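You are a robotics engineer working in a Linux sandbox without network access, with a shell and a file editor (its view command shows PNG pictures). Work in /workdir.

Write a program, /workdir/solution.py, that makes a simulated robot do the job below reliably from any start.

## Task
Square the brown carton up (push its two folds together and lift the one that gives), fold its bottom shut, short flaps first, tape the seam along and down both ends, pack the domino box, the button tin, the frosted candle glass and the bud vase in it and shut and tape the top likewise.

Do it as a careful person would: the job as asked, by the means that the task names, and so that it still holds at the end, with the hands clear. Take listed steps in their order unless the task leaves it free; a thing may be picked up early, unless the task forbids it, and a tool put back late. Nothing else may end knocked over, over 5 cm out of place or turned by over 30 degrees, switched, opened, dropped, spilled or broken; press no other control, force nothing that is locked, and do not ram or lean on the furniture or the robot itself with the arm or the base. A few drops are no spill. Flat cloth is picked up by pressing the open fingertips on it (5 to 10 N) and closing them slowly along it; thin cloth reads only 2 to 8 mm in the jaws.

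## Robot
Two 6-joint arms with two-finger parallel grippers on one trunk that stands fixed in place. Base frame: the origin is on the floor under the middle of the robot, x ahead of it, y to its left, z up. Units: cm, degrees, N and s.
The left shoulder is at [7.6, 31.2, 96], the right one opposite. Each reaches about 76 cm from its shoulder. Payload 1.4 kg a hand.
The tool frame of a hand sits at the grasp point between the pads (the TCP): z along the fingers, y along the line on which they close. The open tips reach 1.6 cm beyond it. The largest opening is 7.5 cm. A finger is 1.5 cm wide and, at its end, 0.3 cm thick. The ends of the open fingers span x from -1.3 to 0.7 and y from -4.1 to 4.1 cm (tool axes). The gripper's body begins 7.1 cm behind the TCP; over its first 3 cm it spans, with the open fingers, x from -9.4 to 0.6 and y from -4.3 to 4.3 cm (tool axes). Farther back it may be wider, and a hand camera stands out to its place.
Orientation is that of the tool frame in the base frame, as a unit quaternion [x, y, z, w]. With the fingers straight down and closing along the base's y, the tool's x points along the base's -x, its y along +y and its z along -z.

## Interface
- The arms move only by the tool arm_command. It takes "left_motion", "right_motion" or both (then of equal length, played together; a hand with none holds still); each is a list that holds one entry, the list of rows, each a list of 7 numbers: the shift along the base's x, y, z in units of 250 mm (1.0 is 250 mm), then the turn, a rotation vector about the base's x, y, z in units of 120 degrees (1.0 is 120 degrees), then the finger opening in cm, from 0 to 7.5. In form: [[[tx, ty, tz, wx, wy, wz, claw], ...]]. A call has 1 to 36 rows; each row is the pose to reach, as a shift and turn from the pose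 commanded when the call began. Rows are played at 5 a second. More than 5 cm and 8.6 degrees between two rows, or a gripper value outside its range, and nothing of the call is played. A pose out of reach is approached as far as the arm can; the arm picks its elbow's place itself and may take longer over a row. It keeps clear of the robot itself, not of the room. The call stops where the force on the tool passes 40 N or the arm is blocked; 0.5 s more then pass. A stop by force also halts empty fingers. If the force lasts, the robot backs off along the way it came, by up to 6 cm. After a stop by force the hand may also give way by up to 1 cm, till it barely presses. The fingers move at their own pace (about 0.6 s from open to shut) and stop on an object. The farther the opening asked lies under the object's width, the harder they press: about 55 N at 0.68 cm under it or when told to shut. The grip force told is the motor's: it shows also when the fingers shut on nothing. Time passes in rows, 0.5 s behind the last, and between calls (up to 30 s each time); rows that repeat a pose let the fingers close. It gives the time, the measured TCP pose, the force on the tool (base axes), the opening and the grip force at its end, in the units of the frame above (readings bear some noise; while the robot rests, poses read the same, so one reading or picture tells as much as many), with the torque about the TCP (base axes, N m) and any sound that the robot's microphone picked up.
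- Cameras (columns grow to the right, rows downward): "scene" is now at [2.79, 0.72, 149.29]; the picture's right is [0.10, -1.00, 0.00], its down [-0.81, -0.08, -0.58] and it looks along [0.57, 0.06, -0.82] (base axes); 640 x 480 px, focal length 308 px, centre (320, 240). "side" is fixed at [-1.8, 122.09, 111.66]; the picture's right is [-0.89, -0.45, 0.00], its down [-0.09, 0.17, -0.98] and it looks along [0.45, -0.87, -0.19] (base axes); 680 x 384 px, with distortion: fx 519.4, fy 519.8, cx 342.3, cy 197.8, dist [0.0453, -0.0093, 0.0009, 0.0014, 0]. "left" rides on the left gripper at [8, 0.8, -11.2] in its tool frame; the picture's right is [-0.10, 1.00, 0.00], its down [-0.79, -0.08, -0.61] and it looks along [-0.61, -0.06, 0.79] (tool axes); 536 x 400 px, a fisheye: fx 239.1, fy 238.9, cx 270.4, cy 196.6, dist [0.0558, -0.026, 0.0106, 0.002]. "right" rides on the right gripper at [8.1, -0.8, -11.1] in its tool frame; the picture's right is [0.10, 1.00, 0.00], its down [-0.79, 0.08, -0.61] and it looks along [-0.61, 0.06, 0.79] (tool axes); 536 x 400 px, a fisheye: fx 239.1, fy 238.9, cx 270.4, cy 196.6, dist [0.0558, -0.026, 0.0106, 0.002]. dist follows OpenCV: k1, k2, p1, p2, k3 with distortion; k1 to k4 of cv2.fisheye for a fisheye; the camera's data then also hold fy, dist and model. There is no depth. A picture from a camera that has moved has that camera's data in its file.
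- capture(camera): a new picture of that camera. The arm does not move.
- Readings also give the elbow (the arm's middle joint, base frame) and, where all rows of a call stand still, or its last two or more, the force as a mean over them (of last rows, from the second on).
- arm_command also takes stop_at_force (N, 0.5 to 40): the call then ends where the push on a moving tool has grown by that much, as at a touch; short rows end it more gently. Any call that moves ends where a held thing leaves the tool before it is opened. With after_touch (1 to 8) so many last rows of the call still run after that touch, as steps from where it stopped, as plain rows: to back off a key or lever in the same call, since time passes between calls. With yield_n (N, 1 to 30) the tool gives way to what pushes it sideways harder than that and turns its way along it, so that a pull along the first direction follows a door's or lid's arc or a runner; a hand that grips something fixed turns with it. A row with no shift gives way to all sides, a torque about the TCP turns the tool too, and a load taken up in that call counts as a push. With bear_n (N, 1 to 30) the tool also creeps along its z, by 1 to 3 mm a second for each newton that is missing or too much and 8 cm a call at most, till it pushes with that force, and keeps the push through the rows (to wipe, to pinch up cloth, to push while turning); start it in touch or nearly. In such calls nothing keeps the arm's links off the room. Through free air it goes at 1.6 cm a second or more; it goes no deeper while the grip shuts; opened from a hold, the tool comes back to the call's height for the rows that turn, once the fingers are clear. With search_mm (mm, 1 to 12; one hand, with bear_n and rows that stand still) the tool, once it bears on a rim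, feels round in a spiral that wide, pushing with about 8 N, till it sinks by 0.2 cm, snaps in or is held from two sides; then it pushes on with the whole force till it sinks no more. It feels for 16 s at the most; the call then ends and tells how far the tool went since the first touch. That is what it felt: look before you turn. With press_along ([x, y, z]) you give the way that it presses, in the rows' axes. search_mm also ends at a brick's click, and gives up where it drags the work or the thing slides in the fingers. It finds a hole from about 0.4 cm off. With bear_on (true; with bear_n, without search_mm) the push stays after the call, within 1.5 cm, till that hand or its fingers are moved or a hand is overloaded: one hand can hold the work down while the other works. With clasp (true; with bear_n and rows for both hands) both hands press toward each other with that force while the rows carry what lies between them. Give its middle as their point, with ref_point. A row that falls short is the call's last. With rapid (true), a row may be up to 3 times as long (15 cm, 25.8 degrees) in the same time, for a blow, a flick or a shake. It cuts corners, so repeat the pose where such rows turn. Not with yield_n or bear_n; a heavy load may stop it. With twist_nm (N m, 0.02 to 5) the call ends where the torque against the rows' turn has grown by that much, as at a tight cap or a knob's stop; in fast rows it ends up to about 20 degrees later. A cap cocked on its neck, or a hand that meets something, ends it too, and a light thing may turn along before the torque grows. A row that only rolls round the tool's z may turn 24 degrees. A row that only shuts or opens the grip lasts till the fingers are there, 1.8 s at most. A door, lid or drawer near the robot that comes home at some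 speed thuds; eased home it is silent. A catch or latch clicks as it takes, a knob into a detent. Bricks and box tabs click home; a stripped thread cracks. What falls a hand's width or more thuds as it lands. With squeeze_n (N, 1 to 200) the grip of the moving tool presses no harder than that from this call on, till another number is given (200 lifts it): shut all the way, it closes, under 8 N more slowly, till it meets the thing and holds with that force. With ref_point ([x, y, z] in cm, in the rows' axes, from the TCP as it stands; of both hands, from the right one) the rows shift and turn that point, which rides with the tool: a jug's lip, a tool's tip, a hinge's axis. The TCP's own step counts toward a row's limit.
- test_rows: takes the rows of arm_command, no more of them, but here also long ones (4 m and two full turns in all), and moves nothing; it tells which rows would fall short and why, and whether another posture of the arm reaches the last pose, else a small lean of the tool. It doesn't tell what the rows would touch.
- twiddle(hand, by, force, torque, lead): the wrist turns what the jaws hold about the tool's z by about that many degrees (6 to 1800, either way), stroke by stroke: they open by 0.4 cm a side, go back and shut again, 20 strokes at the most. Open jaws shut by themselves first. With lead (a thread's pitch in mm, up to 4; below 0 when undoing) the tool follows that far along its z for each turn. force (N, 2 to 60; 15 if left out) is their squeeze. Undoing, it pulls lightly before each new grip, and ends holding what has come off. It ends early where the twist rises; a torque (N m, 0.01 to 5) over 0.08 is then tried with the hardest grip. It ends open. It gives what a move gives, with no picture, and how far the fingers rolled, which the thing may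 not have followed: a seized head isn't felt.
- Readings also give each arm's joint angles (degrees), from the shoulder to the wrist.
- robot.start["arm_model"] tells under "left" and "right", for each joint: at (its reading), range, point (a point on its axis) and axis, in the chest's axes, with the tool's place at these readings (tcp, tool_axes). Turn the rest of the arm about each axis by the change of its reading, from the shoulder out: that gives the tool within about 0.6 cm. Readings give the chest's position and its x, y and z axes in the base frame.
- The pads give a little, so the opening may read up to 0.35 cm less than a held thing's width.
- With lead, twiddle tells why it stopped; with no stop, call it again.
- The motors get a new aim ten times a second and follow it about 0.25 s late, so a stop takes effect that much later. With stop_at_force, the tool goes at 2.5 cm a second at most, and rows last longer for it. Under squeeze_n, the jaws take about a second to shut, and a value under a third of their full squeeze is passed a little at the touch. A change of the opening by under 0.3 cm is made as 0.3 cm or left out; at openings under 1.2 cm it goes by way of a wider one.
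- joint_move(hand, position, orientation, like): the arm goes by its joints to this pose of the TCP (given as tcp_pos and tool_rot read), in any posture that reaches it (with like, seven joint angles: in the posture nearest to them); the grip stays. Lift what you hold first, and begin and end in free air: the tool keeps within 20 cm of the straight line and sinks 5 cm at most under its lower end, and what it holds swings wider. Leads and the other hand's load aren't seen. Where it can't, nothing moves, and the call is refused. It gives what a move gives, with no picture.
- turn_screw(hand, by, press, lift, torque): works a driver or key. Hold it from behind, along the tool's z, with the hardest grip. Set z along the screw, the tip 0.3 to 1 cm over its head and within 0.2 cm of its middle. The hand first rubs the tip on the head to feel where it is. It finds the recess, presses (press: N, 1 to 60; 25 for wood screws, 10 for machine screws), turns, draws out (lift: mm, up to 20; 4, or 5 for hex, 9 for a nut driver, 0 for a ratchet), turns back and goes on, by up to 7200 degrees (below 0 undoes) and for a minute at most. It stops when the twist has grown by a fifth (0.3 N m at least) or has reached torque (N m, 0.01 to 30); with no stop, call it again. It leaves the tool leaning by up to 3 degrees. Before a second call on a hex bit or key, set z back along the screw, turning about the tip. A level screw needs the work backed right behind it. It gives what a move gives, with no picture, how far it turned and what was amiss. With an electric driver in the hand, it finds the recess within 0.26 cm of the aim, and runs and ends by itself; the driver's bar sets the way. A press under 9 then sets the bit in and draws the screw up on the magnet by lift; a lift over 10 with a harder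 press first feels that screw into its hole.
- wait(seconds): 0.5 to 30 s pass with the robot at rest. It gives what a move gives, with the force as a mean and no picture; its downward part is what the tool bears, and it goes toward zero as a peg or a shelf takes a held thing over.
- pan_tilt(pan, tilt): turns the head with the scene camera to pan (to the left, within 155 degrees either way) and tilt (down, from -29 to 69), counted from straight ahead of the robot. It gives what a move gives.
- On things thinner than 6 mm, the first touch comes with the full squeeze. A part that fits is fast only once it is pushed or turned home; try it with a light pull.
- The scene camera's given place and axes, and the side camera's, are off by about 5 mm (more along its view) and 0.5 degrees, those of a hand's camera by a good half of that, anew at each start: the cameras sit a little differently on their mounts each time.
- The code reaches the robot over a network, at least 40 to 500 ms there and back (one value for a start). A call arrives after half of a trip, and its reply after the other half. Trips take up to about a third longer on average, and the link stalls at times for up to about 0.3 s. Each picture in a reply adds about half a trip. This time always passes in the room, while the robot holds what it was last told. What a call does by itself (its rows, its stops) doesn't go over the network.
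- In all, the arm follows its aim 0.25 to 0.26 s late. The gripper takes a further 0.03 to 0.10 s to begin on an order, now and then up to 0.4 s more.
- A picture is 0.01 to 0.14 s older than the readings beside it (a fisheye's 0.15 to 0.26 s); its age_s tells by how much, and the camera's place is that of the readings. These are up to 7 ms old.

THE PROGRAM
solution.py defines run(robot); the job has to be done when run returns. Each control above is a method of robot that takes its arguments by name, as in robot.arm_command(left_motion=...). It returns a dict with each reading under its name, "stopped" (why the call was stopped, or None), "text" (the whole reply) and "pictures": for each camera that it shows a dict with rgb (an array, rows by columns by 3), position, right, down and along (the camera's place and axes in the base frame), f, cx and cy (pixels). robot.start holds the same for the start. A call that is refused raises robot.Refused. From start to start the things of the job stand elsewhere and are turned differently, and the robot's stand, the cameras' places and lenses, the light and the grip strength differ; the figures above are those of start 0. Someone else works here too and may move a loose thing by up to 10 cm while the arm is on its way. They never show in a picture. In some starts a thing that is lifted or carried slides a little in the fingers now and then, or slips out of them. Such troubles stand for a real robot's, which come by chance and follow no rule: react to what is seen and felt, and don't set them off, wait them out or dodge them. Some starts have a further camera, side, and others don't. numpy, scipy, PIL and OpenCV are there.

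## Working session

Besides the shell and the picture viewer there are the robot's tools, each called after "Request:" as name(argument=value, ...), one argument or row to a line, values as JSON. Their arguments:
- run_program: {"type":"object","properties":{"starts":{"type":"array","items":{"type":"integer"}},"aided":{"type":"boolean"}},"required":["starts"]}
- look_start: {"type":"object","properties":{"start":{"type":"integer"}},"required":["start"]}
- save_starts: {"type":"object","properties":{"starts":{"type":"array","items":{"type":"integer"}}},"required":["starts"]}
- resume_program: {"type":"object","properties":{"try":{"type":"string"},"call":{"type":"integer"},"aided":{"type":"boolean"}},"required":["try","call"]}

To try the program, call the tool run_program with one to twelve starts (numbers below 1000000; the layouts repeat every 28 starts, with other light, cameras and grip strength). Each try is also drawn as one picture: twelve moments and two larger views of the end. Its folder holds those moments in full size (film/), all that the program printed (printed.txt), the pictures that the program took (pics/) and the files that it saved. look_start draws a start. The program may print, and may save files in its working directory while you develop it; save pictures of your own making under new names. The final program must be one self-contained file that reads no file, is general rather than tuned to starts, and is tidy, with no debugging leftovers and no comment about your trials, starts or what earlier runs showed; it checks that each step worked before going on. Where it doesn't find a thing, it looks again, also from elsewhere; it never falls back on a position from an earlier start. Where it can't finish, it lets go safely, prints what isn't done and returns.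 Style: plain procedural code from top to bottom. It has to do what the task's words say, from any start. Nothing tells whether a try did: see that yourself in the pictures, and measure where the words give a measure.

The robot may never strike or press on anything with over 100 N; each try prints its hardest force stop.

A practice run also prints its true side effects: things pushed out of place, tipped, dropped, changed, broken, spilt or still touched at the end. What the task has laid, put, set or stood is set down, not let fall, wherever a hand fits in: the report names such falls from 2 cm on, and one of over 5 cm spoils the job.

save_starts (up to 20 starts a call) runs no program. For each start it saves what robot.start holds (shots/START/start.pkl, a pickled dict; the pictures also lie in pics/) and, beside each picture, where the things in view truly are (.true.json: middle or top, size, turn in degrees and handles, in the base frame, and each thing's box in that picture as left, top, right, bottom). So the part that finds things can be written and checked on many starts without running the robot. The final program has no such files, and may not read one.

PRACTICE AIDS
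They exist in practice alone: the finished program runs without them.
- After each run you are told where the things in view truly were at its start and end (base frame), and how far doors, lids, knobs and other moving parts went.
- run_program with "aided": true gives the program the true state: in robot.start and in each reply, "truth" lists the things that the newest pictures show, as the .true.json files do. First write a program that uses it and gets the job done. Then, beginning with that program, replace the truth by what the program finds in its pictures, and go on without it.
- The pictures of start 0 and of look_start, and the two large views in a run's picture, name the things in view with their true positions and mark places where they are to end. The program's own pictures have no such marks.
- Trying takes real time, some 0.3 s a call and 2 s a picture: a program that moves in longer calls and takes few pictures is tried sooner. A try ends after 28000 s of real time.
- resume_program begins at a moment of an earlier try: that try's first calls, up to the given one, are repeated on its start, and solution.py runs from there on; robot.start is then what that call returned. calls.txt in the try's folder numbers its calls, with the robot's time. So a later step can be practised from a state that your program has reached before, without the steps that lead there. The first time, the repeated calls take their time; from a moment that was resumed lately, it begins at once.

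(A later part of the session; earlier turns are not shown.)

```bash
cd /workdir && ls src dev && wc -l src/* dev/*
```

```text
dev:
cam.py
e1.py
e10.py
e11.py
e12.py
e13.py
e14.py
e15.py
e2.py
e3.py
e4.py
e5.py
e6.py
e7.py
e8.py
e9.py
gun0.py
hooks.py
kin.py
main.py
map1.py
map2.py
map3.py
mot.py
q1.py
q2.py
sq.py
st1.py
st2.py
st3.py
st4.py

src:
10_kin.py
20_motion.py
30_world.py
40_carton.py
42_turn.py
45_tape.py
50_things.py
  175 src/10_kin.py
  144 src/20_motion.py
   21 src/30_world.py
  188 src/40_carton.py
   46 src/42_turn.py
  123 src/45_tape.py
  177 src/50_things.py
   40 dev/cam.py
   20 dev/e1.py
   28 dev/e10.py
    9 dev/e11.py
   22 dev/e12.py
   15 dev/e13.py
   31 dev/e14.py
    7 dev/e15.py
   41 dev/e2.py
   11 dev/e3.py
   30 dev/e4.py
   32 dev/e5.py
   24 dev/e6.py
   18 dev/e7.py
   21 dev/e8.py
    6 dev/e9.py
   79 dev/gun0.py
  157 dev/hooks.py
  102 dev/kin.py
   24 dev/main.py
   24 dev/map1.py
   33 dev/map2.py
   22 dev/map3.py
  221 dev/mot.py
   12 dev/q1.py
   22 dev/q2.py
   33 dev/sq.py
  112 dev/st1.py
   73 dev/st2.py
   52 dev/st3.py
   41 dev/st4.py
 2236 total
```

```bash
cd /workdir && ls runs/096_start30 runs/096_start30/film runs/096_start30/pics | head -60
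```

```text
runs/096_start30:
calls.txt
film
film.png
log.txt
pics
printed.txt
rec.pkl
solution.py

runs/096_start30/film:
00_345s.png
01_384s.png
02_426s.png
03_476s.png
04_530s.png
05_591s.png
06_649s.png
07_687s.png
08_711s.png
09_743s.png
10_797s.png
11_824s.png

runs/096_start30/pics:
424_scene.json
424_scene.png
435_scene.json
435_scene.png
442_scene.json
442_scene.png
453_scene.json
453_scene.png
465_scene.json
465_scene.png
469_right.json
469_right.png
473_scene.json
473_scene.png
477_scene.json
477_scene.png
481_left.json
481_left.png
482_scene.json
482_scene.png
501_left.json
501_left.png
502_scene.json
502_scene.png
509_scene.json
509_scene.png
527_scene.json
527_scene.png
531_right.json
531_right.png
541_scene.json
541_scene.png
```

```bash
cd /workdir && cat src/10_kin.py src/20_motion.py src/30_world.py
```

```text
"""Makes up a flat carton, tapes its bottom, packs four things in it, and shuts and tapes its top.

Lengths are in cm, angles in degrees, forces in N. A pose is (place, axes) or (place, axes, opening).
"""
import itertools

import cv2
import numpy as np
from scipy import ndimage, optimize
from scipy.spatial.transform import Rotation

X, Y, Z = np.eye(3)
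TABLE = 74.0
SIDE = {'left': 1.0, 'right': -1.0}
OTHER = {'left': 'right', 'right': 'left'}
DOWN = np.diag([-1.0, 1.0, -1.0])


class Trouble(Exception):
    """A step did not work."""


# ---------------------------------------------------------------- geometry

def vec(*numbers):
    return np.array(numbers, float)


def unit(v):
    return np.asarray(v, float) / np.linalg.norm(v)


def sin(angle):
    return np.sin(np.radians(angle))


def cos(angle):
    return np.cos(np.radians(angle))


def bearing(v):
    return np.degrees(np.arctan2(v[1], v[0]))


def wrap(angle, period=360):
    return (angle + period / 2) % period - period / 2


def turned(v):
    return cv2.Rodrigues(np.radians(v))[0]


def rot(axis, angle):
    return turned(unit(axis) * angle)


def rotvec(R):
    return Rotation.from_matrix(R).as_rotvec(degrees=True)


def frame(z, x):
    """Tool axes with the fingers along z and the camera side as near to x as may be."""
    z = unit(z)
    x = unit(x - z * np.dot(x, z))
    return np.column_stack([x, np.cross(z, x), z])


def leaning(toward, lean):
    """Tool axes with the fingers down, but pointing toward this side by lean; the camera is on the other side."""
    return frame(toward * sin(lean) - Z * cos(lean), -toward)


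# ---------------------------------------------------------------- the arms

LOW = vec(-148, -88, 2, -88, 2, -118)
HIGH = vec(173, 118, 175, 88, 178, 118)
STIFFNESS = vec(80, 80, 80, 10, 10, 10)


def joints_for(hand, p, R):
    """The six joint angles of a pose, and the degrees left to the nearest joint's end (below 0: out of reach)."""
    s = SIDE[hand]
    w = p - 16.63 * R[:, 2] - 4.4 * R[:, 0] - vec(6, 30 * s, 96)
    pan = bearing(w)
    A = rot(Z, -pan) @ R
    pitch = bearing((A[2, 2], A[0, 2])) % 360
    lean = np.degrees(np.arcsin(np.clip(A[1, 2], -1, 1)))
    out, up = np.hypot(w[0], w[1]) - 2 - 7.4 * sin(pitch), w[2] - 7.4 * cos(pitch)
    stretch = (out ** 2 + up ** 2 - 26.4 ** 2 - 25.224 ** 2) / (2 * 26.4 * 25.224)
    bend = np.degrees(np.arccos(np.clip(stretch, -1, 1)))
    shoulder = bearing((up, out)) - bearing((26.4 + 25.224 * cos(bend), 25.224 * sin(bend)))
    elbow = bend + 13.76
    roll = bearing(((rot(Y, pitch) @ rot(X, -lean)).T @ A)[:, 0])
    q = vec(-s * pan, shoulder, elbow, pitch - shoulder - elbow, 90 + s * lean, -s * roll)
    return q, min((q - LOW).min(), (HIGH - q).min(), bend - 10 if stretch < 1 else -10 - 100 * (stretch - 1))


def chain(hand, q):
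    """The tool's place and axes at these joint angles, with a point on each joint's axis and that axis."""
    s = SIDE[hand]
    p, R = vec(6, 30 * s, 96), np.eye(3)
    links = (((0, 0, 0), -s * Z, 0), ((2, 0, 0), Y, 0), ((0, 0, 26.4), Y, 90), ((24.5, 0, 6), Y, 90),
             ((0, 0, -7.4), s * X, 90), ((0, 0, 0), s * Z, 0))
    points, axes = [], []
    for (shift, axis, zero), angle in zip(links, q):
        p = p + R @ shift
        points.append(p)
        axes.append(R @ axis)
        R = R @ turned(axis * (angle - zero))
    return p + R @ vec(-4.4, 0, -16.63), R @ DOWN, np.array(points), np.array(axes)


def room(hand, p, R):
    return joints_for(hand, p, R)[1]


def reachable(hand, p, R, margin=3.0):
    """The tool's axes, turned as little as is needed for the arm to reach p."""
    for _ in range(30):
        if room(hand, p, R) >= margin:
            break
        R = max((rot(axis, d) @ R for axis in (X, Y, Z) for d in (-1.5, 1.5)), key=lambda Q: room(hand, p, Q))
    return R


def bending(hand, q, push, at):
    """How far the soft joints give when a point of the tool pushes with this force."""
    p, R, points, axes = chain(hand, q)
    return np.degrees(np.cross(axes, (p + R @ at - points) / 100) @ push / STIFFNESS)


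def loaded(hand, p, R, push, at=(0, 0, 1.3)):
    """The pose to ask for so that the arm rests at p, R while a point of the tool pushes with this force."""
    q = joints_for(hand, p, R)[0]
    return chain(hand, q + bending(hand, q, push, at))[:2]


def tips_at(hand, tip, R, opening, push=(0, 0, 0)):
    """The pose that puts the point between the fingertips at tip, pushing with this force."""
    R = reachable(hand, tip - 1.5 * R[:, 2], R, 5)
    return (*loaded(hand, tip - 1.5 * R[:, 2], R, push), opening)


def hand_balls(hand, p, R, opening):
    """Balls (x, y, z, radius) that fill the fingers, the hand, its camera and the wrist."""
    balls = []
    for z, back, half in ((1.3, -0.7, 0.2), (0.2, -1.8, 0.35), (-1.2, -3.0, 0.55), (-2.8, -4.4, 0.75),
                          (-4.4, -6.0, 0.95), (-6.0, -8.3, 1.15)):
        for x in np.linspace(0.6 - half, back, int(2 - back / 1.3)):
            balls += [(x, s * (opening / 2 + half), z, half) for s in (1, -1)]
    balls += [(x, y, -8.0, 0.95) for x in np.linspace(-8.6, -0.2, 6) for y in np.linspace(-3.5, 3.5, 5)]
    balls += [(-4.4, 0, z, 3.0) for z in (-11, -13, -15, -17.5)] + [(-8.2, 0, -9.6, 1.5)]
    balls += [(x, 0.6 * SIDE[hand], -11.8, 0.6) for x in (0, 1.5, 3, 4.5, 6)] + [(8.4, 0.8 * SIDE[hand], -11.8, 1.9)]
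    balls = np.array(balls)
    balls[:, :3] = p + balls[:, :3] @ R.T
    return balls


def arm_balls(hand, p, R):
    """Balls that fill the wrist motor and the two long links."""
    _, _, points, axes = chain(hand, joints_for(hand, p, R)[0])
    balls = [(*(points[4] + SIDE[hand] * d * axes[4]), 4.0) for d in (0.0, 4.0, 8.0)]
    for a, b in ((3, 2), (2, 1)):
        balls += [(*(points[a] + f * (points[b] - points[a])), 4.5) for f in np.linspace(0, 1, 7)]
    return np.array(balls)


def gap_to_block(balls, middle, axes, half):
    """The least distance from the balls to a block (below 0 inside it)."""
    d = np.abs((balls[:, :3] - middle) @ axes) - half
    return (np.linalg.norm(np.maximum(d, 0), axis=1) + np.minimum(d.max(1), 0) - balls[:, 3]).min()


def gap_to_trunk(balls):
    return (np.maximum(balls[:, 0] - 16.5, balls[:, 2] - 91.5) - balls[:, 3]).min()


# ---------------------------------------------------------------- moving

LINK = {}       # the robot and its last reply
AIM = {}        # for each hand: the pose that is wanted
SENT = {}       # the pose that was commanded for it
HEADING = {}    # the way that each joint last went, from -1 to 1
LAG = {}        # how far each joint stays behind its command by friction, going up and going down
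LOAD = {}       # the weight in the hand, and its place in the tool's axes
EMPTY = (0.0, np.zeros(3))


def begin(robot):
    LINK.update(robot=robot, reply=robot.start)
    for hand in SIDE:
        AIM[hand] = (*pose(hand), float(np.clip(opening(hand), 0, 7.5)))
        SENT[hand] = pose(hand)
        HEADING[hand], LOAD[hand] = np.zeros(6), EMPTY
        LAG[hand] = np.array([[0.2, 0.9, 0.8, 1.3, 0.8, 0.9]] * 2)


def call(name, **arguments):
    reply = getattr(LINK['robot'], name)(**arguments)
    if 'left_tcp_pos' in reply:
        LINK['reply'] = reply
    return reply


def pose(hand):
    reply = LINK['reply']
    return vec(*reply[hand + '_tcp_pos']), Rotation.from_quat(reply[hand + '_tool_rot']).as_matrix()


def tips(hand):
    p, R = pose(hand)
    return p + 1.5 * R[:, 2]


def opening(hand):
    return LINK['reply'][hand + '_gripper_width']


def between(a, b, f):
    return a[0] + f * (b[0] - a[0]), turned(f * rotvec(b[1] @ a[1].T)) @ a[1]


def rows_apart(a, b, shift, turn):
    return max(np.linalg.norm(b[0] - a[0]) / shift, np.linalg.norm(rotvec(b[1] @ a[1].T)) / turn)


def lead(hand, before, after):
    """The command that takes the hand to a pose: each joint is sent ahead by what friction and load keep it back."""
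    q = joints_for(hand, *after[:2])[0]
    way = HEADING[hand] = np.clip(HEADING[hand] + (q - joints_for(hand, *before[:2])[0]) / 0.3, -1, 1)
    q = q + way * np.where(way > 0, *LAG[hand]) + bending(hand, q, LOAD[hand][0] * Z, LOAD[hand][1])
    return (*chain(hand, np.clip(q, LOW + 0.5, HIGH - 0.5))[:2], after[2])


def move(left=None, right=None, speed=20.0, turn=38.0, **how):
    """Takes one or both hands through their poses, in step with each other. Returns the robot's words."""
    ways = {hand: way if isinstance(way, list) else [way] for hand, way in (('left', left), ('right', right)) if way}
    track = {hand: [] for hand in ways}
    for k in range(max(map(len, ways.values()))):
        start = dict(AIM)
        goal = {hand: way[min(k, len(way) - 1)] for hand, way in ways.items()}
        count = int(max(rows_apart(start[hand], goal[hand], speed / 5, turn / 5) for hand in ways) + 0.999) or 1
        for f in np.arange(1, count + 1) / count:
            step = {}
            for hand in ways:
                p, R = between(start[hand], goal[hand], f)
                before, AIM[hand] = AIM[hand], (p, reachable(hand, p, R), goal[hand][2])
                step[hand] = (track[hand][-1] if track[hand] else SENT[hand], lead(hand, before, AIM[hand]))
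            parts = int(max(rows_apart(*pair, 4.9, 8.5) for pair in step.values())) + 1
            for hand, (a, b) in step.items():
                track[hand] += [(*between(a, b, part / parts), b[2]) for part in range(1, parts + 1)]
    words = ''
    for first in range(0, len(next(iter(track.values()))), 36):
        rows = {hand + '_motion': [[[*((p - SENT[hand][0]) / 25).tolist(), *(rotvec(R @ SENT[hand][1].T) / 120).tolist(),
                                     float(g)] for p, R, g in track[hand][first:first + 36]]] for hand in ways}
        reply = call('arm_command', **rows, **how)
        words += reply['text']
        short = [hand for hand in ways if reply['stopped'] or hand + ' hand out of reach' in reply['text']]
        for hand in ways:
            SENT[hand] = pose(hand) if hand in short else track[hand][first:first + 36][-1][:2]
        if short:
            for hand in ways:
                AIM[hand], HEADING[hand] = (*SENT[hand], AIM[hand][2]), np.zeros(6)
            raise Trouble('an arm was stopped on its way')
    return words


def settle(*hands):
    """Learns from where the free hands came to rest how much their joints lag, and makes up for it."""
    for _ in range(2):
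        off = [hand for hand in hands if np.linalg.norm(AIM[hand][0] - pose(hand)[0]) > 0.25]
        for hand in hands:
            missing = joints_for(hand, *AIM[hand][:2])[0] - joints_for(hand, *pose(hand))[0]
            for row, way in enumerate((1, -1)):
                went = (HEADING[hand] * way > 0.9) & (LOAD[hand][0] == 0)
                LAG[hand][row, went] = np.clip(LAG[hand][row] + way * missing, 0, 4)[went]
            back = (np.abs(missing) > 0.3) & (HEADING[hand] * np.sign(missing) <= 0.9)
            HEADING[hand][back] = np.sign(missing)[back]
        if not off:
            break
        move(**{hand: AIM[hand] for hand in off})


def swing(hand, goal):
    """Poses that take the hand to the goal by turning all joints evenly, without sagging on the way."""
    start = AIM[hand]
    q0, q1 = (joints_for(hand, *end[:2])[0] for end in (start, goal))
    count = int(np.abs(q1 - q0).max() / 12) + 1
    way = []
    for f in np.arange(1, count + 1) / count:
        p, R = chain(hand, q0 + f * (q1 - q0))[:2]
        way.append((vec(*p[:2], max(p[2], start[0][2] + f * (goal[0][2] - start[0][2]))), R, goal[2]))
    return way


def grip(hand, width, force=30):
    """Opens or shuts the fingers where they are, and tells how wide they stand."""
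    move(**{hand: [(*AIM[hand][:2], width)] * 2}, squeeze_n=force)
    return opening(hand)


def rest(*hands):
    """Takes the hands out to the sides, where they hide little."""
    move(**{hand: swing(hand, (vec(31, 34 * SIDE[hand], 105), leaning(X, 20), 7.5)) for hand in hands}, speed=24)


def shifted(hand, by, width=None):
    p, R, g = AIM[hand]
    return p + by, R, g if width is None else width


def felt(hand, at=(0, 0, 1.3)):
    """The force with which a point of the tool pushes, from how far the joints stand off their aim."""
    p, R = pose(hand)
    q = joints_for(hand, p, R)[0]
    _, _, points, axes = chain(hand, q)
    torque = STIFFNESS * np.radians(joints_for(hand, *AIM[hand][:2])[0] - q)
    trust = vec(1, 1, 1, 4, 6, 6)
    return np.linalg.lstsq(np.cross(axes, (p + R @ at - points) / 100) * trust[:, None], torque * trust, rcond=None)[0]


# ---------------------------------------------------------------- what stands on the table

SIZE = {
    'domino box': (11.0, 5.0, 3.4), 'button tin': (8.5, 5.2, 3.4), 'frosted candle glass': (5.4, 5.4, 6.4),
    'bud vase': (4.8, 4.8, 7.2), 'tape gun': (30.7, 12.5, 5.8), 'tall shaker': (7.6, 3.9, 9.5),
    'short shaker': (6.0, 3.9, 5.5), 'leaflet': (14.0, 42.0, 26.0), 'flat carton': (25.2, 37.4, 1.0),
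    'carton': (15.7, 22.7, 17.8),
}
WORLD = {}      # for each thing that has been found: its middle and its turn
EDGES = {}      # the table's near, right and left edge


def block_of(name):
    (middle, turn), size = WORLD[name], vec(*SIZE[name])
    return vec(*middle[:2], TABLE + size[2] / 2), rot(Z, turn), size / 2


def inside_table(p):
    return min(p[0] - EDGES['near'], p[1] - EDGES['right'], EDGES['left'] - p[1])
```

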